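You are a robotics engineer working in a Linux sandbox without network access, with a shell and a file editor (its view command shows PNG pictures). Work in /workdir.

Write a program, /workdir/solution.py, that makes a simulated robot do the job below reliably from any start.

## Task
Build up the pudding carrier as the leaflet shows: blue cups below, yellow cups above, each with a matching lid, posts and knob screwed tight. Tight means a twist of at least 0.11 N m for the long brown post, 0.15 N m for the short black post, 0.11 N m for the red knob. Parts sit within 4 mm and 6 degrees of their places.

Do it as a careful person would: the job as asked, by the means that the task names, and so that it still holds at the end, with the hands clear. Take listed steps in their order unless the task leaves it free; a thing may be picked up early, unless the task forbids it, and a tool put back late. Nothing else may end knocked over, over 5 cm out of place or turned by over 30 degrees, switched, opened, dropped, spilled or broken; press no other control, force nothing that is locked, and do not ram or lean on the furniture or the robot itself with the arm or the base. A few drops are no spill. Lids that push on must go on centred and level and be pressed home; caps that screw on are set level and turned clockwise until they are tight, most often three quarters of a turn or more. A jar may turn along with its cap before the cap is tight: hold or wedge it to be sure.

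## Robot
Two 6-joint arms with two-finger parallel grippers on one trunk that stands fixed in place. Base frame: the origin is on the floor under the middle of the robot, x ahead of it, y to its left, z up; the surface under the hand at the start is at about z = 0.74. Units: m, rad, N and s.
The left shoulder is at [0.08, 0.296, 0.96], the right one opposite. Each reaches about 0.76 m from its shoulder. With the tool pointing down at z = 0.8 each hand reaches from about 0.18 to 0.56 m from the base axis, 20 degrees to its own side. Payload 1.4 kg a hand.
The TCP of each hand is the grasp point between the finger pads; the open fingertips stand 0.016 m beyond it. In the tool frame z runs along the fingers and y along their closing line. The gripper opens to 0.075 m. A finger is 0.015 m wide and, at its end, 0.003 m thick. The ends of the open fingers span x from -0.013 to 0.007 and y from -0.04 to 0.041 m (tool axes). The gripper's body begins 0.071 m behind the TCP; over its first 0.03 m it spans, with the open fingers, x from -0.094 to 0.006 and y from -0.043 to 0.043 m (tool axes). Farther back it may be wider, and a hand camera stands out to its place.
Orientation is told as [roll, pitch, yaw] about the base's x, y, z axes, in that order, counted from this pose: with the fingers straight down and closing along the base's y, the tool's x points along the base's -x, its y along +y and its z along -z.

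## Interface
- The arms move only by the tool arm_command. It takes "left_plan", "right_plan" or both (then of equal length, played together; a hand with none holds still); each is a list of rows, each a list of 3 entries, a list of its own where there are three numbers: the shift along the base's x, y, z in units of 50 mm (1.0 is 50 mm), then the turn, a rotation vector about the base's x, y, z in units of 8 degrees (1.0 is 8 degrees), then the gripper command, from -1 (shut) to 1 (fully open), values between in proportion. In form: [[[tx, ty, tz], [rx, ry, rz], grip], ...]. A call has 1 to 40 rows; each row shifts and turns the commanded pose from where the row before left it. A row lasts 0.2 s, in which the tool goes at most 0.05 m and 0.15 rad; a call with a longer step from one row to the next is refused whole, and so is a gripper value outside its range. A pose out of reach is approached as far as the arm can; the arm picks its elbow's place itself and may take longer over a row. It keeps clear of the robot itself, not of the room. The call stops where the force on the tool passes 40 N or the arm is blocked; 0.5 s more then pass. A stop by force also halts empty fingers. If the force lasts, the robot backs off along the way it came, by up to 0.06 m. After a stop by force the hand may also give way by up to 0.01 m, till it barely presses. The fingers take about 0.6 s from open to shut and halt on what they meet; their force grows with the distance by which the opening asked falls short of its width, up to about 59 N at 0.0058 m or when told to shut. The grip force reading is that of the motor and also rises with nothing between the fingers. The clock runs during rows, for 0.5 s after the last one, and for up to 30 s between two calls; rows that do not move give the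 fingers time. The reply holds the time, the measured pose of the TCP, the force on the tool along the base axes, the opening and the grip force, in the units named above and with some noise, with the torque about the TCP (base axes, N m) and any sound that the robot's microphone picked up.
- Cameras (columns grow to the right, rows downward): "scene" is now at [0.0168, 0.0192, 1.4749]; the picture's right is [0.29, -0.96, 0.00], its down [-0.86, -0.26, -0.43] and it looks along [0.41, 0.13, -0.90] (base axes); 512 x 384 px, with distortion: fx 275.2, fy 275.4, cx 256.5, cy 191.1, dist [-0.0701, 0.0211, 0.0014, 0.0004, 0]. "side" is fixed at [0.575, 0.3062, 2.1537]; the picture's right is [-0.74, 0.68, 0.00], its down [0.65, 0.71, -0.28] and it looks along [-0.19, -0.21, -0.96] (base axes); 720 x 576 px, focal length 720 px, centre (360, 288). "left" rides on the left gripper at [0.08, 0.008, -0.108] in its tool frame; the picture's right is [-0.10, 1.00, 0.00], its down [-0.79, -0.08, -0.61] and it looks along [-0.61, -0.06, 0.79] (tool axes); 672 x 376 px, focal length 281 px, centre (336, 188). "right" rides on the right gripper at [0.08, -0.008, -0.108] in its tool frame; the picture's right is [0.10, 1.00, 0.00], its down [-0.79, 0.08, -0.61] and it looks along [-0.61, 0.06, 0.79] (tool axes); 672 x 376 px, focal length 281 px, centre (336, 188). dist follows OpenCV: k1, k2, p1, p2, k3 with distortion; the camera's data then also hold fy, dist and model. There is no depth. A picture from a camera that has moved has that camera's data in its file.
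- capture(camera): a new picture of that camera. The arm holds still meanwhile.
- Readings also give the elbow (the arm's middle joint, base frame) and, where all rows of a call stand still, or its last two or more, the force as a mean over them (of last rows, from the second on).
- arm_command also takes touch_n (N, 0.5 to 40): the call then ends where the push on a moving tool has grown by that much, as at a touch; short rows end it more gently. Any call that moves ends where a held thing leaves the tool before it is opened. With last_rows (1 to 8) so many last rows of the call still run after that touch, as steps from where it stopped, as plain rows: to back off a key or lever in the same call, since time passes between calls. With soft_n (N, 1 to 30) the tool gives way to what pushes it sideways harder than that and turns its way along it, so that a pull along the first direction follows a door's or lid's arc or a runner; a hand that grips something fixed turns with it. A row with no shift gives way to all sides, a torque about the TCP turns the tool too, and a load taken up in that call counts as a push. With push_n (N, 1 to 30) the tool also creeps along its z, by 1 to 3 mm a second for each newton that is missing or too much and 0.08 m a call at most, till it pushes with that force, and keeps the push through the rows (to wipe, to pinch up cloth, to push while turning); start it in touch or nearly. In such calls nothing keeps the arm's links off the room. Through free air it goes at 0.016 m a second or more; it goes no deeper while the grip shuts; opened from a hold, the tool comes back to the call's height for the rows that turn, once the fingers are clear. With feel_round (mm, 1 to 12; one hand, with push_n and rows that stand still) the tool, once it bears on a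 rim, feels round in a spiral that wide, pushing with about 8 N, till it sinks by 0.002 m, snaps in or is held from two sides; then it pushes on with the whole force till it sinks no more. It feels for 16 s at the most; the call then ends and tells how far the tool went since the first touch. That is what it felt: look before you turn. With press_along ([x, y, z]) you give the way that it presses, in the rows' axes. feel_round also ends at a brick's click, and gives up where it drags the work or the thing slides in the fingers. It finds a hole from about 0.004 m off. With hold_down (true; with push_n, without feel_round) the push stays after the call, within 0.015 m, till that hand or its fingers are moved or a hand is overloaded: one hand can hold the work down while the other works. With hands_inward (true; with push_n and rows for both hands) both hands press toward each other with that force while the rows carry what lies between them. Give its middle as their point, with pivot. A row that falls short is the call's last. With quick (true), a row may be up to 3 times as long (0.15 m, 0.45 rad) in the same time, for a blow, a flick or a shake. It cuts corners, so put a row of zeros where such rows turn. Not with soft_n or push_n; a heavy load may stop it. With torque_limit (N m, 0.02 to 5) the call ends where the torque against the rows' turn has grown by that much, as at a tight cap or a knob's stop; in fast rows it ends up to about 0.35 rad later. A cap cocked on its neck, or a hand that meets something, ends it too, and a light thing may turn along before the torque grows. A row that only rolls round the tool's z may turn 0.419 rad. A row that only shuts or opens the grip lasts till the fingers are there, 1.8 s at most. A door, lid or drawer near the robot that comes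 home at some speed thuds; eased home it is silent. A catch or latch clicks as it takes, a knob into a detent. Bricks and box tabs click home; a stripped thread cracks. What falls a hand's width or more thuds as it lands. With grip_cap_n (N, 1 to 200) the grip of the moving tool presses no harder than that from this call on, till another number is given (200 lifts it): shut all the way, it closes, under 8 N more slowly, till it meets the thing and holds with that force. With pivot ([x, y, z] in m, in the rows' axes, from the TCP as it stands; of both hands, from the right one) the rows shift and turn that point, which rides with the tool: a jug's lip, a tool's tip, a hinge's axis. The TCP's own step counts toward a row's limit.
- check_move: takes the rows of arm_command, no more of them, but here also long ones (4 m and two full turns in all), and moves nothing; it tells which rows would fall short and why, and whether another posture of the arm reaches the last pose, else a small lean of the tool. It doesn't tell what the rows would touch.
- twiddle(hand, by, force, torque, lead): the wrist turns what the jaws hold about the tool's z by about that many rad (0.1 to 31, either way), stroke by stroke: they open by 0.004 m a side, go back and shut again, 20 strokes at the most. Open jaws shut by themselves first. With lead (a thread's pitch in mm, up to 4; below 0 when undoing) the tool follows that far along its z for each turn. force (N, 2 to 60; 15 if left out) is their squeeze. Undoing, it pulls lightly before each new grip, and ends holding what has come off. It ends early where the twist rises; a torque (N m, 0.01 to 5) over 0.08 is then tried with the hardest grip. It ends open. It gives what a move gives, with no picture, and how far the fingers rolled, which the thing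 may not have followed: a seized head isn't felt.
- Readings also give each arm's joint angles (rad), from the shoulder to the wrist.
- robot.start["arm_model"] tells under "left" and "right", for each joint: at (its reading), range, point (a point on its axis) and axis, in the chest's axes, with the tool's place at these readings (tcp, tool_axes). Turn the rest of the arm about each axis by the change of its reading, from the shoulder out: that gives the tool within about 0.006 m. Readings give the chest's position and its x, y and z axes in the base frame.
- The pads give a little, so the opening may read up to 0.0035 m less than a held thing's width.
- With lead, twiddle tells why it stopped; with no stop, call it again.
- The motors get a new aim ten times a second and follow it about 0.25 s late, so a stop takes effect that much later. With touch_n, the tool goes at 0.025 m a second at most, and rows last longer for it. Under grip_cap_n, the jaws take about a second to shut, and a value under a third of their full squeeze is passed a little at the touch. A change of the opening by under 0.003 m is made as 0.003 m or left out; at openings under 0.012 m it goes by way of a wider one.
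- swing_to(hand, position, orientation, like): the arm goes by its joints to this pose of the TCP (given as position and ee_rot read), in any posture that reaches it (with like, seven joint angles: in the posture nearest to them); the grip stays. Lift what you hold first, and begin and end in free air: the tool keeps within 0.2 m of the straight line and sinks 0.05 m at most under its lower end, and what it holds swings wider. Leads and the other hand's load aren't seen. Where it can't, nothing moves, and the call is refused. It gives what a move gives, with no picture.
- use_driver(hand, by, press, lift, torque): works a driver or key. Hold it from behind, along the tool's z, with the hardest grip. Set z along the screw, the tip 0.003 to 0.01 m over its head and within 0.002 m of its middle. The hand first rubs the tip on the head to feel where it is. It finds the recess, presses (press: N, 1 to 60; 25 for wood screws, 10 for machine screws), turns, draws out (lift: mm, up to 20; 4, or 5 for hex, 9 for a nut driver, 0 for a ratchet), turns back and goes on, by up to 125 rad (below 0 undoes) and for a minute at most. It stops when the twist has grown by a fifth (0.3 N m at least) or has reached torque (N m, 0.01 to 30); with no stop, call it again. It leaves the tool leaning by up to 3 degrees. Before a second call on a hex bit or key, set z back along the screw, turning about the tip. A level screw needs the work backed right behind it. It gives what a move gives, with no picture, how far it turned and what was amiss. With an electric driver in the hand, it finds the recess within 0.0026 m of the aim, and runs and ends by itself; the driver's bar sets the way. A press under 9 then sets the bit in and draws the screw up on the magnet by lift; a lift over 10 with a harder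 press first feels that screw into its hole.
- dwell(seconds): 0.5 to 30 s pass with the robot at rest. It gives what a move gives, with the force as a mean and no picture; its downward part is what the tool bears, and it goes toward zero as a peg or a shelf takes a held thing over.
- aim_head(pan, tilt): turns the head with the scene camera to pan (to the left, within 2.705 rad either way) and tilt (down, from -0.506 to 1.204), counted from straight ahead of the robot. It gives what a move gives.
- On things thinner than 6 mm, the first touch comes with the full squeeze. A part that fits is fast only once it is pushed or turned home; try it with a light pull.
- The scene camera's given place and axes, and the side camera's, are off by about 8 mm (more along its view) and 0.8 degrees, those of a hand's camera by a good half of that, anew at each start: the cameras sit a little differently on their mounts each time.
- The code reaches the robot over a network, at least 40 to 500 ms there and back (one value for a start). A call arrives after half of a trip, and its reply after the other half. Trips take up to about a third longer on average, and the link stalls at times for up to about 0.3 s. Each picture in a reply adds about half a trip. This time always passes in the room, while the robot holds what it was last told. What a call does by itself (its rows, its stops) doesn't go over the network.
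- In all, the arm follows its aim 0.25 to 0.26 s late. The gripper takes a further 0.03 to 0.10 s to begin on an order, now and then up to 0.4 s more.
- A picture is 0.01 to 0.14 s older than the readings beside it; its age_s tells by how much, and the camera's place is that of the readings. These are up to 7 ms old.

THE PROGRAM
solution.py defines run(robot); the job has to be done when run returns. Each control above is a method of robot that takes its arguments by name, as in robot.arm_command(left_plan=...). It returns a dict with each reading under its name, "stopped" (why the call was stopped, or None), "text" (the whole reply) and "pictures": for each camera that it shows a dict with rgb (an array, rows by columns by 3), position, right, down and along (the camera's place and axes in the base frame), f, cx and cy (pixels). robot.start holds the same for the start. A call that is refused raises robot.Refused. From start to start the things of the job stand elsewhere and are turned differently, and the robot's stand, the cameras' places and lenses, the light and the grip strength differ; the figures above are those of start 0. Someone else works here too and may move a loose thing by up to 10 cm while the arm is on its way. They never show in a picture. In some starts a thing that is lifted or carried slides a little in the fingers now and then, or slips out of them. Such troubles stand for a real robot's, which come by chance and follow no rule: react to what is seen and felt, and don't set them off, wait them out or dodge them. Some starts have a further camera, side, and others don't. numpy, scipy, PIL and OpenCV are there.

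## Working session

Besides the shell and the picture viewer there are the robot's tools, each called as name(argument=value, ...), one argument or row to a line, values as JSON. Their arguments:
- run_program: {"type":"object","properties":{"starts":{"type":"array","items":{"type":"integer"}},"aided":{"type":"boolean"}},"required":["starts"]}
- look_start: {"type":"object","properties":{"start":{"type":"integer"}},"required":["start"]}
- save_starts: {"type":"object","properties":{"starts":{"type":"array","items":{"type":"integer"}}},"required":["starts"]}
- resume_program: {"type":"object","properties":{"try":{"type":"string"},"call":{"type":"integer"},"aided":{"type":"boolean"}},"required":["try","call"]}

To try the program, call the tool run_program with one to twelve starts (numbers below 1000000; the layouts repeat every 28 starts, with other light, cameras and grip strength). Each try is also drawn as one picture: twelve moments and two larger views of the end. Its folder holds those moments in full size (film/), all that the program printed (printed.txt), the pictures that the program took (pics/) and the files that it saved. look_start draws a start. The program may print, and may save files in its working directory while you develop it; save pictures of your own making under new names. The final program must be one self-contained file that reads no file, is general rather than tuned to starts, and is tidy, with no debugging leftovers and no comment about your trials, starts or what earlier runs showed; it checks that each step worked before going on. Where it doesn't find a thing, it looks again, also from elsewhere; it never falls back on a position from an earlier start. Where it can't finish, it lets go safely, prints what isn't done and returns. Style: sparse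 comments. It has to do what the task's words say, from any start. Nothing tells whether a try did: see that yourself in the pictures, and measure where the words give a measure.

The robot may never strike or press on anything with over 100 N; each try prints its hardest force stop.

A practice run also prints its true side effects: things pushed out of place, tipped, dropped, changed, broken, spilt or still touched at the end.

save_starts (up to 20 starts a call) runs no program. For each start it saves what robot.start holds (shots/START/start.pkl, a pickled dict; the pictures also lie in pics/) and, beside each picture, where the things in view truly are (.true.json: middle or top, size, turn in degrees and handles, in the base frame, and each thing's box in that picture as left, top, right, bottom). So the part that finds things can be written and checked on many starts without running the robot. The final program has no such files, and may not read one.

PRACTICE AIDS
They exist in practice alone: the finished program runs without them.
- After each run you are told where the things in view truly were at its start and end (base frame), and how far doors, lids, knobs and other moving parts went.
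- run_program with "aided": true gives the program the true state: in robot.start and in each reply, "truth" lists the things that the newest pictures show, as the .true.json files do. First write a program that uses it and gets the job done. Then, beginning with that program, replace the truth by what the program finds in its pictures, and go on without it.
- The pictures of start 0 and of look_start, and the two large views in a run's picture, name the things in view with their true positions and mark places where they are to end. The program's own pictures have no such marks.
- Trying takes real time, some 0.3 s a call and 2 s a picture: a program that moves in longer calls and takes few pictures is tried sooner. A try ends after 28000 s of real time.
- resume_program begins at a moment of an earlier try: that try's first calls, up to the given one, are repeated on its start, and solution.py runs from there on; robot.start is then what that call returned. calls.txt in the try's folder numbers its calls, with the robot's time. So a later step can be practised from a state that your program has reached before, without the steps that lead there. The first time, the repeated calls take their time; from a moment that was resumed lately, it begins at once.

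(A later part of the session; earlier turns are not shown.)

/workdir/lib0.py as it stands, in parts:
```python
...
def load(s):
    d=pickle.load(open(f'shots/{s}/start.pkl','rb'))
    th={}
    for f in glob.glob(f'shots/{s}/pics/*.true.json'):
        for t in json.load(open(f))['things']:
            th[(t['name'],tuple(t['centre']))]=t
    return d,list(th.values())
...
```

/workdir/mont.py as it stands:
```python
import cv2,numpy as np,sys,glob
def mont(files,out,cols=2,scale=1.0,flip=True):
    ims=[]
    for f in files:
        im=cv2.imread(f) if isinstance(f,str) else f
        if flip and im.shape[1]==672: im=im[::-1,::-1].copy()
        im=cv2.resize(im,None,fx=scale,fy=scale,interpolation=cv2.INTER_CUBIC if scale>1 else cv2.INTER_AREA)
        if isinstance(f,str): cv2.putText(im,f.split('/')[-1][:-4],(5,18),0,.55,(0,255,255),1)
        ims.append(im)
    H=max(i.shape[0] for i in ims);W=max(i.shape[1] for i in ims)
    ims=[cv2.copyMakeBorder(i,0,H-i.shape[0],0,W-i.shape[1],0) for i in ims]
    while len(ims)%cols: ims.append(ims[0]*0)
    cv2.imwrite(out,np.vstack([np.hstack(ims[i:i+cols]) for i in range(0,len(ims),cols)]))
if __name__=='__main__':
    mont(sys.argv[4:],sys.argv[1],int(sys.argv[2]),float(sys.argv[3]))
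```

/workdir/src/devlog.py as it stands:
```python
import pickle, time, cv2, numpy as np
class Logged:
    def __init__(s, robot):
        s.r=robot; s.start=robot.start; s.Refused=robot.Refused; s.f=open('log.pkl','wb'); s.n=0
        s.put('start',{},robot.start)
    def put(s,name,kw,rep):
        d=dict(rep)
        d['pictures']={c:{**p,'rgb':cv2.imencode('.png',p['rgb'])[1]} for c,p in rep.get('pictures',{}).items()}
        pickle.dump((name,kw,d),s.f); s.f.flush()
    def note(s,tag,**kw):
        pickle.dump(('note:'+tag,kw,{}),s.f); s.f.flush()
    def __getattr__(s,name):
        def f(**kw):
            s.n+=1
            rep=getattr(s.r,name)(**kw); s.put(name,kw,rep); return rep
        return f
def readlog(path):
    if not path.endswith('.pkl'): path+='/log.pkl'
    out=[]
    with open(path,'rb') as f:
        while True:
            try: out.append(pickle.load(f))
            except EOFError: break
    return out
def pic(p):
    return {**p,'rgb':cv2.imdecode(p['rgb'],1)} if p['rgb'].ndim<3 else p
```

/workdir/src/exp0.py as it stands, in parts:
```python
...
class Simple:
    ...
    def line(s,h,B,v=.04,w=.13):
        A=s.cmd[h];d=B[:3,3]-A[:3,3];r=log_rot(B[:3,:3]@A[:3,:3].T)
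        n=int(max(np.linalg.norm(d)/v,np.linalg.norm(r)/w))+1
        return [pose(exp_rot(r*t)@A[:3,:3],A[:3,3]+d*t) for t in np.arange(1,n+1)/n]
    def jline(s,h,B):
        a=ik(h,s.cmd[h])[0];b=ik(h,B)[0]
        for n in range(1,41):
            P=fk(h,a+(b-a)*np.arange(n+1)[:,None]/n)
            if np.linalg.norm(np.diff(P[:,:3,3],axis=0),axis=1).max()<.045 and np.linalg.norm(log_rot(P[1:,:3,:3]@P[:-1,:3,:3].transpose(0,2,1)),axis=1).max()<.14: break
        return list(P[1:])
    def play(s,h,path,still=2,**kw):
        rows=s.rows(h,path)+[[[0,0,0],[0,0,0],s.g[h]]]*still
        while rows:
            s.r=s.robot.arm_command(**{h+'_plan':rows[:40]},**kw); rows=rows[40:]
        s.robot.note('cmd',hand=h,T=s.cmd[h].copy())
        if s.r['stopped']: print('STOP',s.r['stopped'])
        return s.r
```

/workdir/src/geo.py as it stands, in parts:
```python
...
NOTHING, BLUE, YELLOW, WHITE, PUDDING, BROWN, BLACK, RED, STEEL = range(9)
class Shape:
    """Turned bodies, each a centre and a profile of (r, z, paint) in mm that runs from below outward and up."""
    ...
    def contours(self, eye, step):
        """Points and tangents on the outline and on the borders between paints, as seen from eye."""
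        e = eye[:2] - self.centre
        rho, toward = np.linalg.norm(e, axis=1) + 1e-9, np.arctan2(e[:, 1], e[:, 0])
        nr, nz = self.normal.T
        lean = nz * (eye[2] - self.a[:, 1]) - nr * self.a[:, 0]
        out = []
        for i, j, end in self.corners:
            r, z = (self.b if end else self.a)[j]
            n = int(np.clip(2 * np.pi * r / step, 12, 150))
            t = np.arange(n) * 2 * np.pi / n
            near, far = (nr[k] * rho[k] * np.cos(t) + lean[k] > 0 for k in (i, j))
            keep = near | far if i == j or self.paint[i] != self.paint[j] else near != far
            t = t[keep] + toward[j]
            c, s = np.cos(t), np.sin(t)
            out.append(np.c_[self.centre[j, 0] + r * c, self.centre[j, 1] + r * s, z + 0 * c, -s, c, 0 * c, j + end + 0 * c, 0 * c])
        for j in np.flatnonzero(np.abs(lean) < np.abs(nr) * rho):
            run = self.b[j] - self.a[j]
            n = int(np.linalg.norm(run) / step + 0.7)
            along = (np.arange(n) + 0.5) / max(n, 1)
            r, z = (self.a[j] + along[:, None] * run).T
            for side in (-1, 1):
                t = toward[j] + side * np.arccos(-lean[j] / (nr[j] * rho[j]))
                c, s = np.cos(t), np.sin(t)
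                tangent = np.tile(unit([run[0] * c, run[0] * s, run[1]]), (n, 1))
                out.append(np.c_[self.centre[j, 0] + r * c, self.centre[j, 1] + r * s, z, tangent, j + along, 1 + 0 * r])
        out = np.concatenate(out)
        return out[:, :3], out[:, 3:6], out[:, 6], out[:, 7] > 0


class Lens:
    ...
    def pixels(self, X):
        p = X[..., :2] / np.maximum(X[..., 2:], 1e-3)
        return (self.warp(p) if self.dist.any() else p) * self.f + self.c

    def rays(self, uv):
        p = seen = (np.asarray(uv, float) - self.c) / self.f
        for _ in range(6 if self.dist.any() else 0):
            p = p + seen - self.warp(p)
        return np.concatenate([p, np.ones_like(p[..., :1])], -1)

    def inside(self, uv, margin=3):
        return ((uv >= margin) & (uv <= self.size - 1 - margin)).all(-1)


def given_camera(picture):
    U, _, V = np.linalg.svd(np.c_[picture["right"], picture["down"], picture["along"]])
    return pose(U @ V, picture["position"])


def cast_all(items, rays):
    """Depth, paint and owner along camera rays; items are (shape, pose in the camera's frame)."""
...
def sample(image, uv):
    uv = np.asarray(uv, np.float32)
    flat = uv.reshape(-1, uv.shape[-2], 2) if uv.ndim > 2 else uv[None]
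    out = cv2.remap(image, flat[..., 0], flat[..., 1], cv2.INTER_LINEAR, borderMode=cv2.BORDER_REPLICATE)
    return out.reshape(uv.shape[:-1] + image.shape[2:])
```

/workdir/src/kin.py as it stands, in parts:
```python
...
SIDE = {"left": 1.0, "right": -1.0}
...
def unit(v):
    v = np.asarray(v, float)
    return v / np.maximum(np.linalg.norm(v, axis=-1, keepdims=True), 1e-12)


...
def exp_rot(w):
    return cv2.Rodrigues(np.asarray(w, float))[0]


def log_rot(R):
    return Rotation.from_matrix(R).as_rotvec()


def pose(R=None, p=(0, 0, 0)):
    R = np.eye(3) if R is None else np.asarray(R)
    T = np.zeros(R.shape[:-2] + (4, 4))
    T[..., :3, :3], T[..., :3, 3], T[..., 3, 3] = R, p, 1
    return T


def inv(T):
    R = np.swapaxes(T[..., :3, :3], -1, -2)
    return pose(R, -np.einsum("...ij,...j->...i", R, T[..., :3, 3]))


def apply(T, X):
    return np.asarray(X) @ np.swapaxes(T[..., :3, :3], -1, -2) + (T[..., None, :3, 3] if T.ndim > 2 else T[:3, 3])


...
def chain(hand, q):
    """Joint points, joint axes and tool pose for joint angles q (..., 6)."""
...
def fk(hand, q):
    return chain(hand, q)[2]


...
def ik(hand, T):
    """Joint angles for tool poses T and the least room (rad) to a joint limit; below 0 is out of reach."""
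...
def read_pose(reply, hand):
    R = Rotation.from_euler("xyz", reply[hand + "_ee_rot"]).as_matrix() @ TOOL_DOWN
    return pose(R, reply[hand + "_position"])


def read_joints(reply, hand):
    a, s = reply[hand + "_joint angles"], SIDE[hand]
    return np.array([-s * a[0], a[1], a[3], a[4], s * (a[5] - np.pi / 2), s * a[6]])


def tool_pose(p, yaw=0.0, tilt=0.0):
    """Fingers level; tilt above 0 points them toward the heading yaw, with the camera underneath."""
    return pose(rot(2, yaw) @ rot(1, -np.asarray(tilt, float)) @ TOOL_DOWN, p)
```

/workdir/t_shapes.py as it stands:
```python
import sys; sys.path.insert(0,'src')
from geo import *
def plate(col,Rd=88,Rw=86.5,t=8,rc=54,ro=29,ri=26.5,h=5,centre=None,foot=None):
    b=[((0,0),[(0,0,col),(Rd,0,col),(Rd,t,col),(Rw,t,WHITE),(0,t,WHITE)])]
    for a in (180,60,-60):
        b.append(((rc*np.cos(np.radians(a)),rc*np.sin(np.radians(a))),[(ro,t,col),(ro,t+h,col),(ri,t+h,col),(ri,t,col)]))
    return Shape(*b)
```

View /workdir/v/a.png

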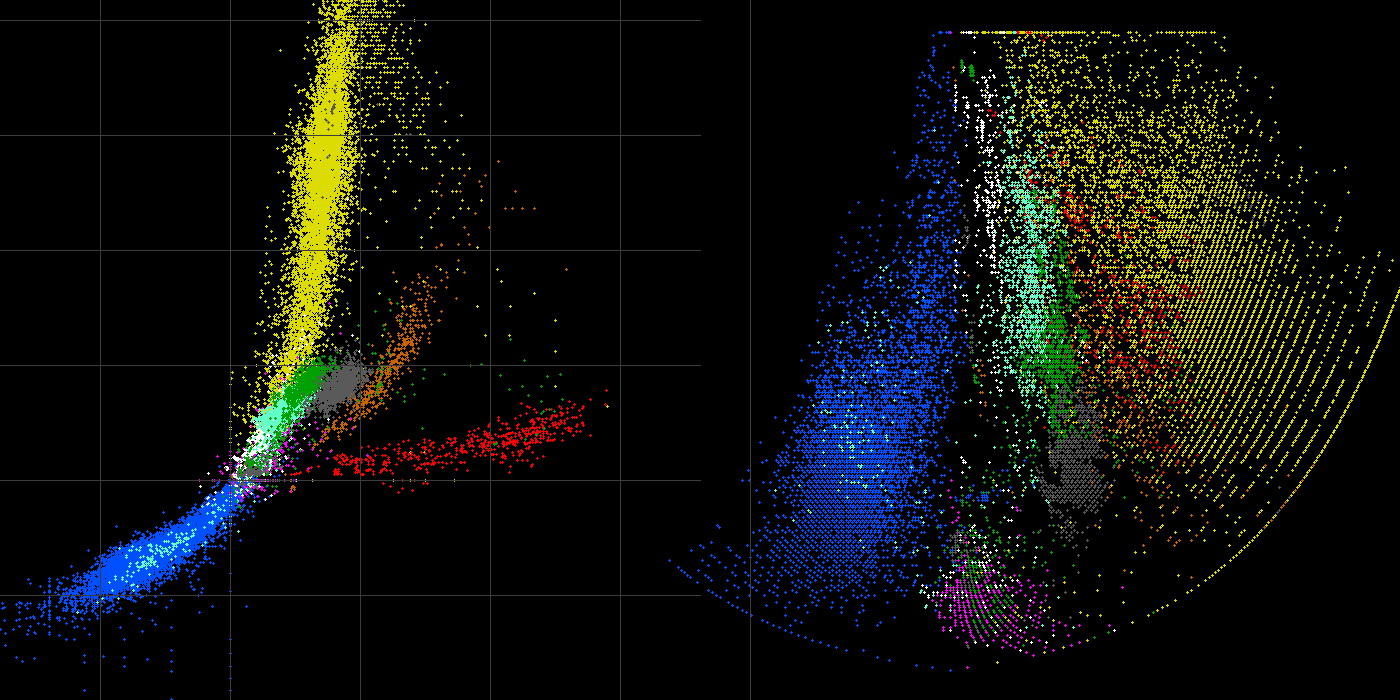

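```bash
cd /workdir; cat > src/see0.py <<'E'
from geo import *

def soft(x): return 1/(1+np.exp(-np.clip(x,-30,30)))
def paints(rgb):
    l=np.log(cv2.GaussianBlur(rgb.astype(np.float32),(0,0),.5)+8)
    a=l[...,0]-l[...,1]; b=l[...,1]-l[...,2]; v=l.max(2)
    P=np.zeros(rgb.shape[:2]+(9,),np.float32)
    P[...,BLUE]=soft(-(a+b+.1)/.07)
    P[...,YELLOW]=soft((b-.72)/.07)*soft((.3+.25*b-a)/.04)
    P[...,RED]=soft((a-.55)/.06)*soft((.42*a-b)/.04)
    P[...,BROWN]=soft((a-.55)/.04)*soft((b-.42*a)/.04)*soft((a-.3-.25*b)/.04)
    P[...,WHITE]=soft((.45-a-b)/.05)*(1-P[...,BLUE])*soft((v-4.5)/.1)
    P[...,PUDDING]=soft((.75-a-b)/.07)*(1-P[...,BLUE])*soft((v-4.1)/.1)
    P[...,BLACK]=soft((.4-a-b)/.07)*(1-P[...,BLUE])*soft((4.15-v)/.1)
    P[...,STEEL]=soft((.4-a-b)/.07)*(1-P[...,BLUE])*soft((v-4.15)/.1)
    return P

class View:
    def __init__(s,picture,mask=None):
        s.lens=Lens(picture); s.rgb=picture['rgb'].astype(np.float32); s.P=paints(picture['rgb'])
        s.planes=[np.ascontiguousarray(s.P[...,i]) for i in range(9)]
        s.hidden=np.zeros(s.rgb.shape[:2],np.float32) if mask is None else mask.astype(np.float32)
    def edges(s,items,k,gap=3.):
        shape,T=items[k]; z=apply(T,shape.middle)[2]
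        X,D,tag,limb=shape.contours(inv(T)[:3,3],gap*max(z,.08)/s.lens.f[0])
        C=apply(T,X); uv=s.lens.pixels(C); t=s.lens.pixels(C+1e-4*D@T[:3,:3].T)-uv
        n=unit(t)[:,::-1]*[1,-1]; w=np.minimum(1,np.linalg.norm(t,axis=1)*C[:,2]/(1e-4*s.lens.f[0]))
        ok=(C[:,2]>.03)&s.lens.inside(uv)
        if not ok.any(): return None
        ok&=sample(s.hidden,uv)<.1
        X,C,uv,n,w,tag,limb=[a[ok] for a in(X,C,uv,n,w,tag,limb)]
        if len(X)==0: return None
        side=np.concatenate([uv-.6*n,uv+.6*n])
        d,p,o=[a.reshape(2,-1) for a in cast_all(items,s.lens.rays(side))]
        ok=(p[0]!=p[1])&(d.min(0)>C[:,2]-.004)&((o==k)&(d<C[:,2]+.008)).any(0)
        return dict(X=X[ok],uv=uv[ok],n=n[ok],w=w[ok],p=p[:,ok],tag=tag[ok],limb=limb[ok])
    def search(s,e,L):
        st=np.arange(-L-3,L+3.1,.5); pts=e['uv'][:,None]+st[None,:,None]*e['n'][:,None]
        f=np.zeros(pts.shape[:2],np.float32)
        for m in np.unique(e['p']):
            if m==NOTHING: continue
            sg=(e['p'][0]==m).astype(np.float32)-(e['p'][1]==m); i=sg!=0
            f[i]+=sg[i,None]*sample(s.planes[m],pts[i])
        g=cv2.filter2D(f,-1,np.array([[1,1,1,0,-1,-1,-1]],np.float32)/3)
        g*=sample(s.hidden,pts)<.1
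        best=(g*np.exp(-.5*(st/(L+.5))**2)*(np.abs(st)<=L)).argmax(1); r=np.arange(len(g)); score=g[r,best]
        fine=np.arange(-2.5,2.6,.5); at=st[best]
        for _ in range(2):
            I=sample(s.rgb,e['uv'][:,None]+(at[:,None]+fine)[...,None]*e['n'][:,None])
            c=I[:,8]-I[:,2]; G=np.maximum(np.einsum('nsc,nc->ns',I[:,2:]-I[:,:-2],unit(c)),0)**2*np.exp(-.5*(fine[1:-1]/1.3)**2)
            at=at+(G@fine[1:-1])/(G.sum(1)+1e-6)
        con=np.linalg.norm(c,axis=1)
        e['at']=e['uv']+at[:,None]*e['n']; e['q']=np.clip((score-.15)/.3,0,1)*np.clip(con/25,0,1); e['off']=at
        return e
    def jac(s,e,T):
        C=apply(T,e['X']); res=((e['at']-s.lens.pixels(C))*e['n']).sum(1)
        g=e['n']*s.lens.f/C[:,2:]; g=np.c_[g,-(g*C[:,:2]).sum(1)/C[:,2]]@T[:3,:3]
        return np.c_[g,np.cross(e['X'],g)],res
def step(T,d): return T@pose(exp_rot(d[3:]),d[:3])
def diff(A,B):
    D=inv(A)@B; return np.r_[D[:3,3],log_rot(D[:3,:3])]
def fit(v,shape,T,sig,Ls=(10,6,3,2,2),others=()):
    T0=T; Pi=np.diag(1/np.array(sig)**2)
    for L in Ls:
        e=v.edges([(shape,T),*others],0)
        if e is None or len(e['X'])<10: return None
        v.search(e,L)
        for it in range(3):
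            J,r=v.jac(e,T); w=e['q']*e['w']/(1+(r/(.25*L+.2))**2)**2/(.5*(1+L/3))**2
            H=J.T@(w[:,None]*J)
            T=step(T,np.linalg.solve(H+Pi,J.T@(w*r)-Pi@diff(T0,T)))
    J,r=v.jac(e,T); e['r']=r; good=(e['q']>.3)&(np.abs(r)<1)
    return T,H,e,good.mean(),good.sum()
def slide(v,shape,T,R=60):
    lens=v.lens; X,_,_,_=shape.contours(inv(T)[:3,3],.004); uv=lens.pixels(apply(T,X))
    lo=np.maximum(uv.min(0)-5,-R).astype(int); hi=np.minimum(uv.max(0)+5,lens.size+R).astype(int)
    if (hi<=lo+4).any(): return T
    g=np.stack(np.meshgrid(np.arange(lo[0],hi[0],2),np.arange(lo[1],hi[1],2)),-1).reshape(-1,2)
    _,p,_=cast_all([(shape,T)],lens.rays(g)); p=p.reshape(len(np.arange(lo[1],hi[1],2)),-1)
    S=0
    for m in np.unique(p):
        if m==NOTHING: continue
        im=cv2.copyMakeBorder((v.planes[m]-.3)*(1-v.hidden),2*R,2*R,2*R,2*R,0)[lo[1]+R:hi[1]+3*R:2,lo[0]+R:hi[0]+3*R:2]
        S=S+cv2.matchTemplate(im,cv2.GaussianBlur((p==m).astype(np.float32),(0,0),1.5),cv2.TM_CCORR)*(3 if m!=WHITE else 1)
    y,x=np.unravel_index(S.argmax(),S.shape); c=apply(T,shape.middle)
    a=unit(c); b=unit(lens.rays(lens.pixels(c)+[2*x-R,2*y-R]))
    return pose(exp_rot(np.cross(a,b)))@T
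def draw(v,es,s=1):
    im=cv2.resize(v.rgb[...,::-1].astype(np.uint8),None,fx=s,fy=s,interpolation=cv2.INTER_CUBIC)
    for e in es:
        for u,q,r in zip(e['uv'],e['q'],e.get('r',e['off'])):
            c=(0,255,0) if q>.3 and abs(r)<1 else (0,0,255) if q>.3 else (255,0,255)
            x,y=np.round((u+.5)*s-.5).astype(int); im[max(y,0):y+2,max(x,0):x+2]=c
    return im
E
cat > t_v2.py <<'E'
from t_shapes import *
from see0 import *
from devlog import *
from mont import mont
import time
def caps_of(run):
    L=readlog(run); out=[]; last=L[0][2]; cmd={}
    for n,kw,r in L:
        if 'time_s' in r: last=r
        if n=='note:cmd': cmd[kw['hand']]=kw['T']
        if n=='capture': out.append(dict(cam=kw['camera'],pic=r['pictures'][kw['camera']],rep=last,truth=r.get('truth'),cmd=cmd.get(kw['camera'])))
    return out
def masks(caps):
    M={}
    for h in SIDE:
        ims=[pic(c['pic'])['rgb'].max(2) for c in caps if c['cam']==h and c['rep'][h+'_grip_width']>.07][:40]
        if ims: M[h]=cv2.dilate(cv2.morphologyEx((np.percentile(ims,85,axis=0)<85).astype(np.uint8),cv2.MORPH_CLOSE,np.ones((9,9))),np.ones((7,7)))
    return M
if __name__=='__main__':
  S=plate(BLUE); OUT={}
  for run,b in (('runs/006_start0',(.395,.105)),('runs/006_start2',(.51,-.04))):
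    caps=caps_of(run); M=masks(caps); W=pose(None,[*b,.754]); ims=[]; res=[]
    for i,c in enumerate(caps):
        if c['cam']=='scene' or c['rep'][c['cam']+'_grip_width']<.07: continue
        p=pic(c['pic']); v=View(p,M[c['cam']]); T=inv(given_camera(p))@W; t=time.time()
        T=slide(v,S,T); o=fit(v,S,T,[.02]*3+[.1]*3,(12,10,6,4,3,2,2))
        if o is None: continue
        res.append((i,o[0],o[3],o[4]))
        if i%12==1: ims.append(draw(v,[o[2]])); print(i,o[3],o[4],time.time()-t)
    OUT[run]=res
    if run[-1]=='0': mont(ims[:6],'v/a.png',2,1.05)
  pickle.dump(OUT,open('v/basefits.pkl','wb'))
E
python3 t_v2.py
```

```text
1 0.5340050377833753 212 0.06120920181274414
13 0.5102564102564102 199 0.05076336860656738
25 0.536036036036036 238 0.04753375053405762
37 0.6469428007889546 328 0.050551414489746094
61 0.46786632390745503 182 0.044919729232788086
73 0.47098214285714285 211 0.04630160331726074
85 0.507537688442211 303 0.04966139793395996
97 0.5082568807339449 277 0.04977059364318848
1 0.5660377358490566 270 0.05056929588317871
13 0.5996376811594203 331 0.05162978172302246
25 0.49363057324840764 310 0.05811810493469238
37 0.6314741035856574 317 0.05077862739562988
61 0.651252408477842 338 0.04383516311645508
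73 0.6057692307692307 315 0.04420113563537598
85 0.620253164556962 343 0.04539036750793457
97 0.5105348460291734 315 0.05373072624206543
```

View /workdir/v/a.png

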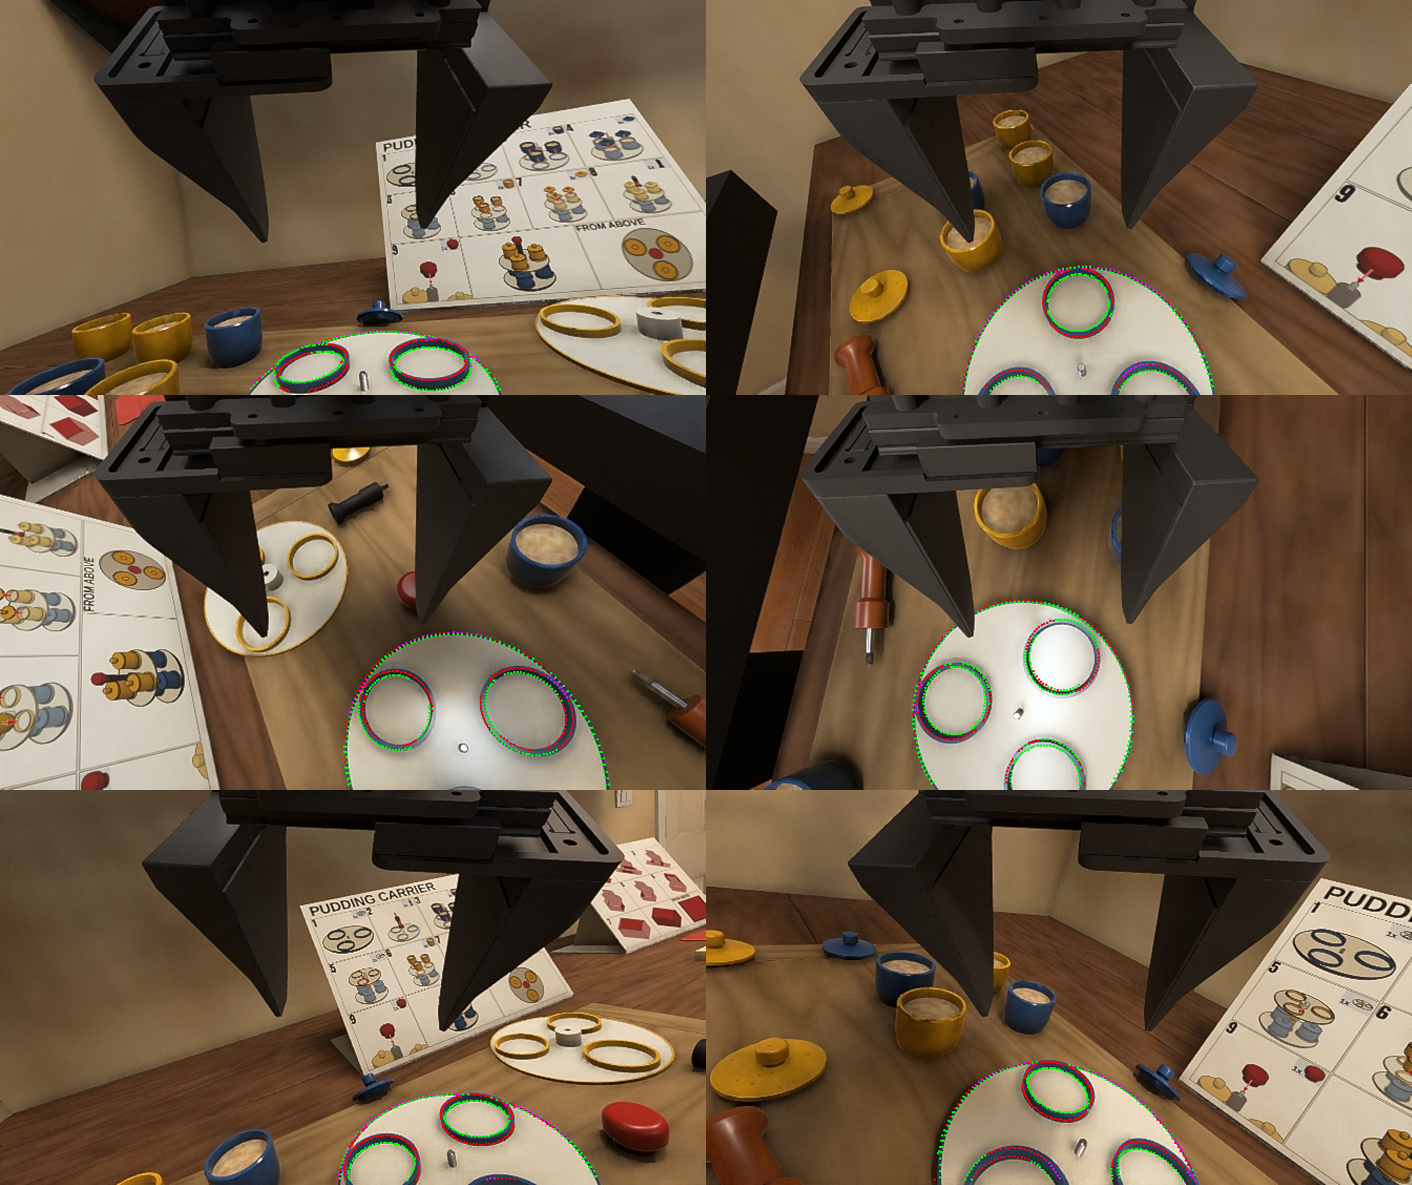

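```bash
cd /workdir; sed -i 's/j + end + 0 \* c/j + 0.9999 * end + 0 * c/' src/geo.py; cat > t_shapefit.py <<'E'
from t_v2 import *
def moved(S,S2,e):
    j=e['tag'].astype(int); a=(e['tag']-j)[:,None]
    u=unit(e['X'][:,:2]-S.centre[j]); rz=S2.a[j]*(1-a)+S2.b[j]*a
    return np.c_[S2.centre[j]+u*rz[:,:1],rz[:,1]]
def shapefit(make,par,free,obs,iters=5,sig=None,Ls=(3,2),prior=3.):
    # obs: list of [view,T,others]
    p0=dict(par)
    for it in range(iters):
        S=make(**par); Ss=[make(**{**par,k:par[k]+.01}) for k in free]
        A=np.eye(len(free))/prior**2; b=np.array([p0[k]-par[k] for k in free])/prior**2; fr=[]; rr=[]
        for ob in obs:
            v,T,oth=ob[:3]; sg=sig or [.01]*3+[.1]*3
            o=fit(v,S,T,sg,Ls,oth)
            if o is None: continue
            T,H,e,f,n=o; ob[1]=T; fr.append(f); J,r=v.jac(e,T)
            w=e['q']*e['w']/(1+(r/(1.5 if it<2 else .7))**2)**2/.25; rr.append(r[(e['q']>.5)&(abs(r)<1.5)])
            K=np.stack([((moved(S,s2,e)-e['X'])*J[:,:3]).sum(1)/.01 for s2 in Ss],1)
            Hi=np.linalg.inv(J.T@(w[:,None]*J)+np.diag(1/np.array(sg)**2)); C=K.T@(w[:,None]*J)
            A+=K.T@(w[:,None]*K)-C@Hi@C.T; b+=K.T@(w*r)-C@Hi@(J.T@(w*r))
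        d=np.linalg.solve(A,b)
        for k,x in zip(free,d): par[k]+=x
    sd=np.sqrt(np.diag(np.linalg.inv(A)))
    print(len(fr),'inl %.2f rms %.2f'%(np.mean(fr),np.concatenate(rr).std()),', '.join('%s=%.2f(%.2f)'%(k,par[k],s) for k,s in zip(free,sd)))
    return par
if __name__=='__main__':
    F=pickle.load(open('v/basefits.pkl','rb'))
    for run in F:
        caps=caps_of(run); M=masks(caps)
        obs=[[View(pic(caps[i]['pic']),M[caps[i]['cam']]),T,(),i] for i,T,f,n in F[run] if f>.4][::2]
        par=dict(col=BLUE,Rd=88,Rw=86.5,t=8,rc=54,ro=29,ri=26.5,h=5)
        shapefit(plate,par,['Rw','t','rc','ro','ri','h'],obs,8)
E
python3 t_shapefit.py
```

```text
48 inl 0.41 rms 0.47 Rw=86.50(3.00), t=-1.80(0.55), rc=52.40(0.53), ro=32.77(0.55), ri=26.50(3.00), h=7.97(0.60)
45 inl 0.81 rms 0.39 Rw=86.23(0.02), t=2.63(0.05), rc=53.51(0.02), ro=30.21(0.01), ri=26.26(0.01), h=6.02(0.02)
```

```bash
cd /workdir; sed -i 's/        d=np.linalg.solve(A,b)/        d=np.clip(np.linalg.solve(A,b),-.7,.7)/' t_shapefit.py; cat > t_v3.py <<'E'
from t_shapefit import *
def plate2(col,Rd,Rw,t,zt,rc,ro,ri,h):
    b=[((0,0),[(0,zt-t,col),(Rd,zt-t,col),(Rd,zt,col),(Rw,zt,WHITE),(0,zt,WHITE)])]
    for a in (180,60,-60):
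        b.append(((rc*np.cos(np.radians(a)),rc*np.sin(np.radians(a))),[(ro,zt,col),(ro,zt+h,col),(ri,zt+h,col),(ri,zt,col)]))
    return Shape(*b)
if __name__=='__main__':
  par=dict(col=BLUE,Rd=88,Rw=86.3,t=3,zt=8,rc=53.5,ro=30.2,ri=26.3,h=6); OUT={}
  for run,b,tp in (('runs/006_start0',(.395,.105),(.457,-.136,-91)),('runs/006_start2',(.51,-.04),(.589,-.258,13))):
    caps=caps_of(run); M=masks(caps); W=pose(None,[*b,.754]); obs=[]; S=plate2(**par)
    for i,c in enumerate(caps):
        if c['cam']=='scene' or c['rep'][c['cam']+'_grip_width']<.07: continue
        p=pic(c['pic']); v=View(p,M[c['cam']]); T=inv(given_camera(p))@W
        T=slide(v,S,T); o=fit(v,S,T,[.02]*3+[.1]*3,(12,10,6,4,3,2,2))
        if o and o[3]>.6: obs.append([v,o[0],(),i])
    shapefit(plate2,par,['Rw','t','rc','ro','ri','h'],obs,4)
    OUT[run]=[(o[3],o[1]) for o in obs]
    # tier
    par2=dict(par,col=YELLOW,zt=3); S=plate2(**par2); tob=[]
    for v,T,_,i in obs:
        best=None
        for y in (0,60):
            Tt=T@inv(W)@pose(rot(2,np.radians(tp[2]+90+y)),[*tp[:2],.754])
            if not v.lens.inside(v.lens.pixels(Tt[:3,3]),20) or Tt[2,3]<.1: break
            o=fit(v,S,slide(v,S,Tt,30),[.01]*3+[.05]*3,(10,6,4,3,2,2))
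            if o and o[3]>.55 and o[4]>120 and (best is None or o[3]>best[3]): best=o;by=y
        if best: tob.append([v,best[0],()])
    print(by); shapefit(plate2,par2,['Rw','t','rc','ro','ri','h'],tob,4)
  pickle.dump(OUT,open('v/basefits.pkl','wb'))
E
python3 t_v3.py
```

```text
96 inl 0.77 rms 0.44 Rw=86.23(0.01), t=0.20(0.06), rc=53.49(0.01), ro=30.23(0.01), ri=26.18(0.01), h=6.04(0.02)
0
55 inl 0.86 rms 0.44 Rw=87.50(0.03), t=2.83(0.04), rc=53.69(0.02), ro=30.21(0.02), ri=26.28(0.02), h=5.09(0.03)
92 inl 0.80 rms 0.41 Rw=86.15(0.02), t=1.57(0.05), rc=53.45(0.01), ro=30.18(0.01), ri=26.28(0.01), h=6.02(0.02)
0
67 inl 0.85 rms 0.41 Rw=87.24(0.03), t=2.83(0.03), rc=53.61(0.02), ro=30.23(0.02), ri=26.36(0.02), h=5.38(0.02)
```

```bash
cd /workdir; cat > t_cal.py <<'E'
from t_v3 import *
from scipy.optimize import least_squares
np.set_printoptions(precision=2,suppress=True,linewidth=170)
F=pickle.load(open('v/basefits.pkl','rb'))
par=dict(col=BLUE,Rd=88,Rw=86.2,t=2.5,zt=8,rc=53.5,ro=30.2,ri=26.25,h=6); S=plate2(**par)
D={}
for run in F:
    caps=caps_of(run); M=masks(caps)
    for h in SIDE:
        rows=[]; prev=None; sg=np.zeros(6); fits=dict(F[run])
        for i,c in enumerate(caps):
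            if c['cam']!=h: continue
            q=read_joints(c['rep'],h); qc=ik(h,c['cmd'])[0]
            if prev is not None: sg=np.where(np.abs(q-prev)>.02,np.sign(q-prev),sg)
            prev=q
            if i in fits:
                o=fit(View(pic(c['pic']),M[h]),S,fits[i],[.02]*3+[.1]*3,(2,2))
                C=given_camera(c['pic']); rows.append(dict(q=q,qc=qc,sg=sg.copy(),C=C,T=o[0],H=o[1],R=read_pose(c['rep'],h),i=i))
        D[run,h]=rows
pickle.dump(D,open('v/cal.pkl','wb'))
E
python3 t_cal.py; cat > t_cal2.py <<'E'
from t_v3 import *
from scipy.optimize import least_squares
np.set_printoptions(precision=2,suppress=True,linewidth=190)
D=pickle.load(open('v/cal.pkl','rb'))
def grav(h,q):
    P,A,T=chain(h,q)
    coms=[(P[1]+P[2])/2,(P[2]+P[3])/2,(P[3]+P[4])/2,P[4]+.06*T[:3,2]]; m=[1.4,1.0,.5,.9]; first=[1,2,3,5]
    return np.array([sum(mi*np.cross(c-P[j],[0,0,-9.81])@A[j] for c,mi,f in zip(coms,m,first) if f>=j) for j in range(6)])
for (run,h),rows in D.items():
    Mn=np.mean([inv(r['R'])@r['C'] for r in rows],0); U,_,V=np.linalg.svd(Mn[:3,:3]); Mn[:3,:3]=U@V
    for r in rows:
        r['qi']=ik(h,r['C']@inv(Mn))[0]; r['g']=grav(h,r['q'])
        r['L']=np.linalg.cholesky(np.linalg.inv(np.linalg.inv(r['H']/4)+np.diag([.0003]*3+[.002]*3)**2)).T
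    B0=np.array([.395,.105] if run[-1]=='0' else [.51,-.04])
    print(run,h,len(rows))
    for name,use in (('off',[0]),('off+g',[0,1]),('off+g+bl',[0,1,2]),('off+g+bl+sc',[0,1,2,3]),('off+g+bl+e',[0,1,2,4])):
        def res(x,raw=False):
            W=pose(rot(2,x[2]),[B0[0]+x[0],B0[1]+x[1],.754+x[3]]); K=x[10:].reshape(-1,6); out=[]
            for r in rows:
                f=np.array([np.ones(6),r['g'],r['sg'],r['q']-[0,.6,1.2,1,0,0],(r['qc']-r['q'])*100])[use]
                C=step(fk(h,r['qi']+(K*f).sum(0))@Mn,x[4:10]); d=diff(r['T'],inv(C)@W)
                out.append(d if raw else r['L']@d)
            return np.array(out) if raw else np.r_[np.concatenate(out),x[4:7]/.004,x[7:10]/.008,x[10:]/.05,x[2]/.01,x[3]/.02]
        s=least_squares(res,np.zeros(10+6*len(use)),loss='soft_l1',f_scale=2); R=res(s.x,1)
        print(' ',name,'cost %.0f'%s.cost,'med res mm',np.median(abs(R[:,:3]),0)*1000,'deg',np.degrees(np.median(abs(R[:,3:]),0)))
        if len(use)==3 or len(use)==4:
            if len(use)==3: print('     base',s.x[:4]*1000,'mount',s.x[4:10]*1000)
            print('     ',*(s.x[10:].reshape(-1,6)*1000).round(1)[(0 if len(use)==3 else 3):])
E
python3 t_cal2.py
```

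```text
runs/006_start0 left 48
  off cost 237 med res mm [0.58 0.74 0.24] deg [0.13 0.11 0.13]
  off+g cost 144 med res mm [0.24 0.47 0.19] deg [0.1  0.16 0.14]
  off+g+bl cost 78 med res mm [0.19 0.25 0.19] deg [0.05 0.1  0.04]
     base [-9.78 -5.42 -0.02  6.1 ] mount [-3.95  1.79  0.25 -2.65 -2.22 -0.33]
      [  0.6 -26.2   5.5 -35.5  -4.7  28.4] [-0.   1.9  1.3  8.1 17.9  0. ] [-2.3 -0.6 -0.6 -0.6 -1.3 -0.1]
  off+g+bl+sc cost 66 med res mm [0.17 0.22 0.15] deg [0.05 0.06 0.05]
      [-4.  -6.1 -8.3 -6.1  5.2  0.4]
  off+g+bl+e cost 70 med res mm [0.16 0.29 0.16] deg [0.05 0.1  0.04]
      [-2.4 -0.3 -0.1 -0.  -0.  -1.1]
runs/006_start0 right 48
  off cost 299 med res mm [0.91 0.72 0.39] deg [0.08 0.26 0.13]
  off+g cost 251 med res mm [0.87 0.7  0.24] deg [0.09 0.23 0.12]
  off+g+bl cost 156 med res mm [0.56 0.43 0.26] deg [0.06 0.15 0.09]
     base [ 4.48 -8.99 -0.01 10.29] mount [ 2.77  0.14  3.02 -7.01  4.46  1.23]
      [  0.4 -33.  -12.5 -73.8 -14.3  13.1] [ 0.   1.6  2.2  2.   5.  -0. ] [-2.3 -0.7 -0.3  0.1 -1.  -0.9]
  off+g+bl+sc cost 143 med res mm [0.48 0.29 0.23] deg [0.08 0.16 0.08]
      [ -3.   -1.3 -13.4 -10.8 -15.   -0.4]
  off+g+bl+e cost 109 med res mm [0.4  0.39 0.31] deg [0.06 0.16 0.07]
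      [-4.1 -0.2 -0.1  0.2 -1.4  0.8]
runs/006_start2 left 48
  off cost 313 med res mm [0.78 0.79 0.33] deg [0.12 0.2  0.09]
  off+g cost 278 med res mm [0.69 0.78 0.39] deg [0.16 0.16 0.09]
  off+g+bl cost 201 med res mm [0.45 0.64 0.36] deg [0.1  0.16 0.11]
     base [12.29 38.1  -0.17 10.89] mount [ 0.18  1.57 -6.8  -2.38  0.26  0.04]
      [  4.2 -11.3 -10.6  29.1 -14.3   0.1] [-0.   1.1  1.3  7.   2.4 -0. ] [-2.3 -0.5  0.2  0.2 -1.4  0.3]
  off+g+bl+sc cost 180 med res mm [0.31 0.43 0.29] deg [0.12 0.13 0.17]
      [-10.2  -0.1  -5.2  -4.2 -20.5   0.7]
  off+g+bl+e cost 121 med res mm [0.36 0.62 0.39] deg [0.12 0.15 0.11]
      [-6.7 -0.8 -0.4 -0.1 -2.5 -1.6]
runs/006_start2 right 44
  off cost 250 med res mm [0.66 0.74 0.28] deg [0.22 0.24 0.1 ]
  off+g cost 209 med res mm [0.31 0.79 0.37] deg [0.2  0.17 0.1 ]
  off+g+bl cost 131 med res mm [0.39 0.52 0.4 ] deg [0.11 0.19 0.07]
     base [22.1  38.08 -0.01  5.45] mount [ 2.28 -0.07 -1.33 -4.11  1.86 -0.87]
      [  0.3 -17.5   6.7 -25.2 -13.3  30.4] [ 0.   1.3  0.9  4.8  4.9 -0. ] [-2.3 -0.4 -0.2 -0.5 -0.1 -0. ]
  off+g+bl+sc cost 113 med res mm [0.22 0.41 0.22] deg [0.15 0.14 0.1 ]
      [ -1.7 -16.1 -12.1 -11.   11.1   0.6]
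  off+g+bl+e cost 103 med res mm [0.31 0.43 0.34] deg [0.09 0.17 0.07]
      [-4.8 -0.3 -0.   0.6 -1.2 -1.6]
```

```bash
cd /workdir
python3 -c "
from t_v2 import *
caps=caps_of('runs/006_start0'); ims=[]
for h in SIDE:
    cs=[c for c in caps if c['cam']==h]
    print([c['rep'][h+'_grip_width'] for c in cs[-5:]])
    med=np.median([pic(c['pic'])['rgb'] for c in cs[:44]],0)
    for im in (med,pic(cs[-1]['pic'])['rgb']):
        im=(255*(im[::-1,::-1,::-1]/255.)**.55).astype(np.uint8)[:250,70:610]
        im=cv2.resize(im,None,fx=2.5,fy=2.5,interpolation=cv2.INTER_CUBIC)
        for x in range(100,610,50): cv2.putText(im,str(x),(int((x-70)*2.5),620),0,.4,(0,255,255)); cv2.line(im,(int((x-70+.5)*2.5),600),(int((x-70+.5)*2.5),625),(0,255,255))
        ims.append(im)
cv2.imwrite('v/a.png',np.vstack(ims[2:]))
"
```

```text
[0.075, 0.0559, 0.0379, 0.0191, 0.0]
[0.075, 0.0559, 0.0379, 0.0191, 0.0]
```

View /workdir/v/a.png

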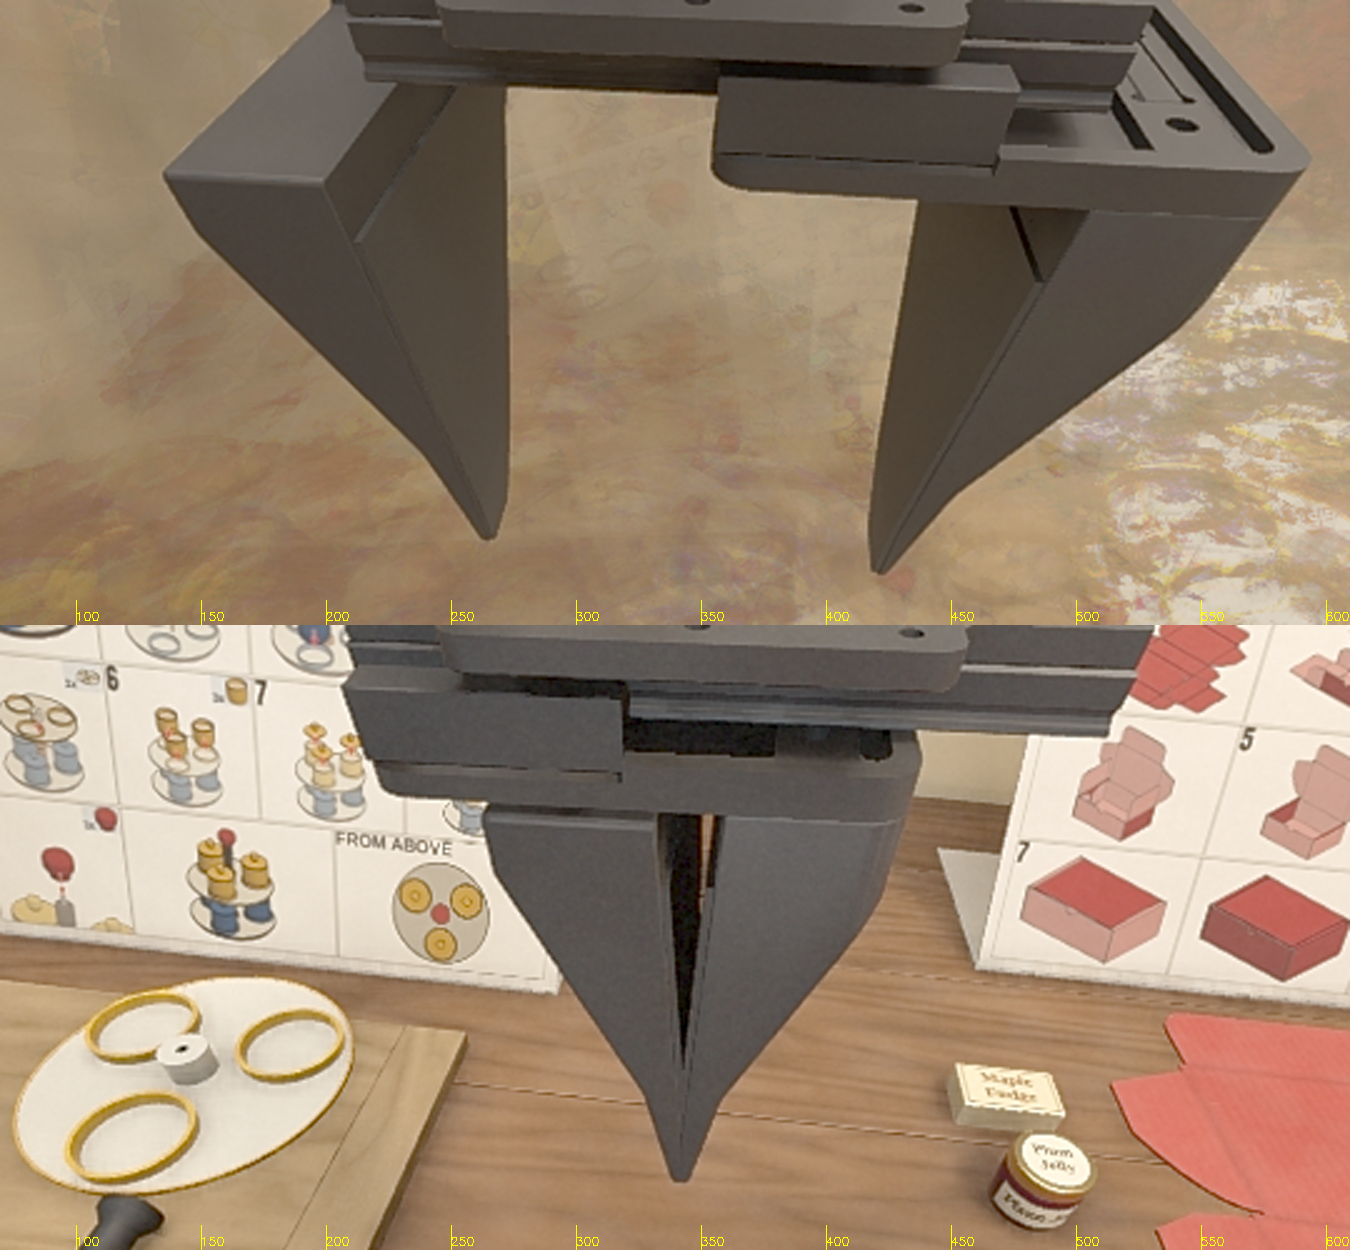

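```bash
cd /workdir; cat > solution.py <<'E'
import sys; sys.path.insert(0,'/workdir/src')
from devlog import *
from exp0 import *
def look(X,dist,yaw,tilt,ang=.36):
    T=tool_pose([0,0,0],yaw,tilt)
    T[:3,3]=np.array(X)-T[:3,:3]@(np.array([.08,0,-.108])+dist*np.array([-np.sin(ang),0,np.cos(ang)]))
    return T
def run(robot):
    robot=Logged(robot); S=Simple(robot); rng=np.random.default_rng(1)
    def go(h,T,cap=True):
        q,room=ik(h,T)
        if room<0: print('unreach',h,T[:3,3],q); return
        P=np.array(S.jline(h,T)); X=apply(P,np.array([[0,0,.016],[.095,0,-.108],[-.1,0,-.07]]))
        print(h,T[:3,3].round(3),'low',X[...,2].min(0).round(3))
        if X[...,2].min()<.812: print('too low'); return
        S.play(h,list(P))
        if cap: robot.capture(camera=h)
    go('left',tool_pose([.28,.42,.97]),0)
    H=np.array([.36,-.12,.90])
    go('right',tool_pose(H,0,0),0)
    go('left',look(H+[0,0,.03],.26,-1.45,1.0))
    go('left',look(H+[0,0,.13],.36,-1.45,1.2))
    for yaw in (np.pi/2,-np.pi/2+.3,.8):
        go('right',tool_pose(H,yaw,0),0); robot.capture(camera='left'); robot.capture(camera='scene'); robot.capture(camera='side')
    go('right',tool_pose(H,np.pi/2,0),0)
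    go('left',look(H+[0,0,.03],.30,-1.45,1.0))
    S.g['right']=-1; S.play('right',[],5); robot.capture(camera='left')
    go('right',tool_pose(H,0,0),0); robot.capture(camera='left')
    S.g['right']=1
    go('right',tool_pose([.28,-.42,.97]),0)
    go('left',tool_pose([.35,.2,.95]),0)
    for X,ys in (([.334,-.027,.767],(-1.2,-1.6)),([.236,.167,.767],(-1.5,-2.4,-.3)),([.249,.265,.767],(-1.5,-.5)),([.459,.25,.775],(0,-.8,.6)),([.40,.10,.765],(0,-.8,-1.5)),([.252,-.07,.767],(-1.3,))):
        for y in ys:
            for t,d in ((.1,.2),(.5,.25),(.75,.28)): go('left',look(X,d,y,t,.45))
    go('left',tool_pose([.28,.42,.97]),0)
    for X,ys in (([.319,-.168,.766],(.3,1.5,2.2)),([.457,-.136,.764],(0,.5,1.2)),([.334,-.027,.767],(.8,1.4)),([.236,.167,.767],(1.3,))):
        for y in ys:
            for t,d in ((.1,.2),(.5,.25),(.75,.28)): go('right',look(X,d,y,t,.45))
    go('right',tool_pose([.45,-.05,.9],.5,.5),0)
    robot.note('fine')
    for j in range(6):
        for sg in (1,-1):
            for k in range(8):
                q=ik('right',S.cmd['right'])[0]; q[j]+=sg*(.005 if j in(1,2) else .003)
                S.play('right',[fk('right',q)],0)
E
```

```text
(no output)
```

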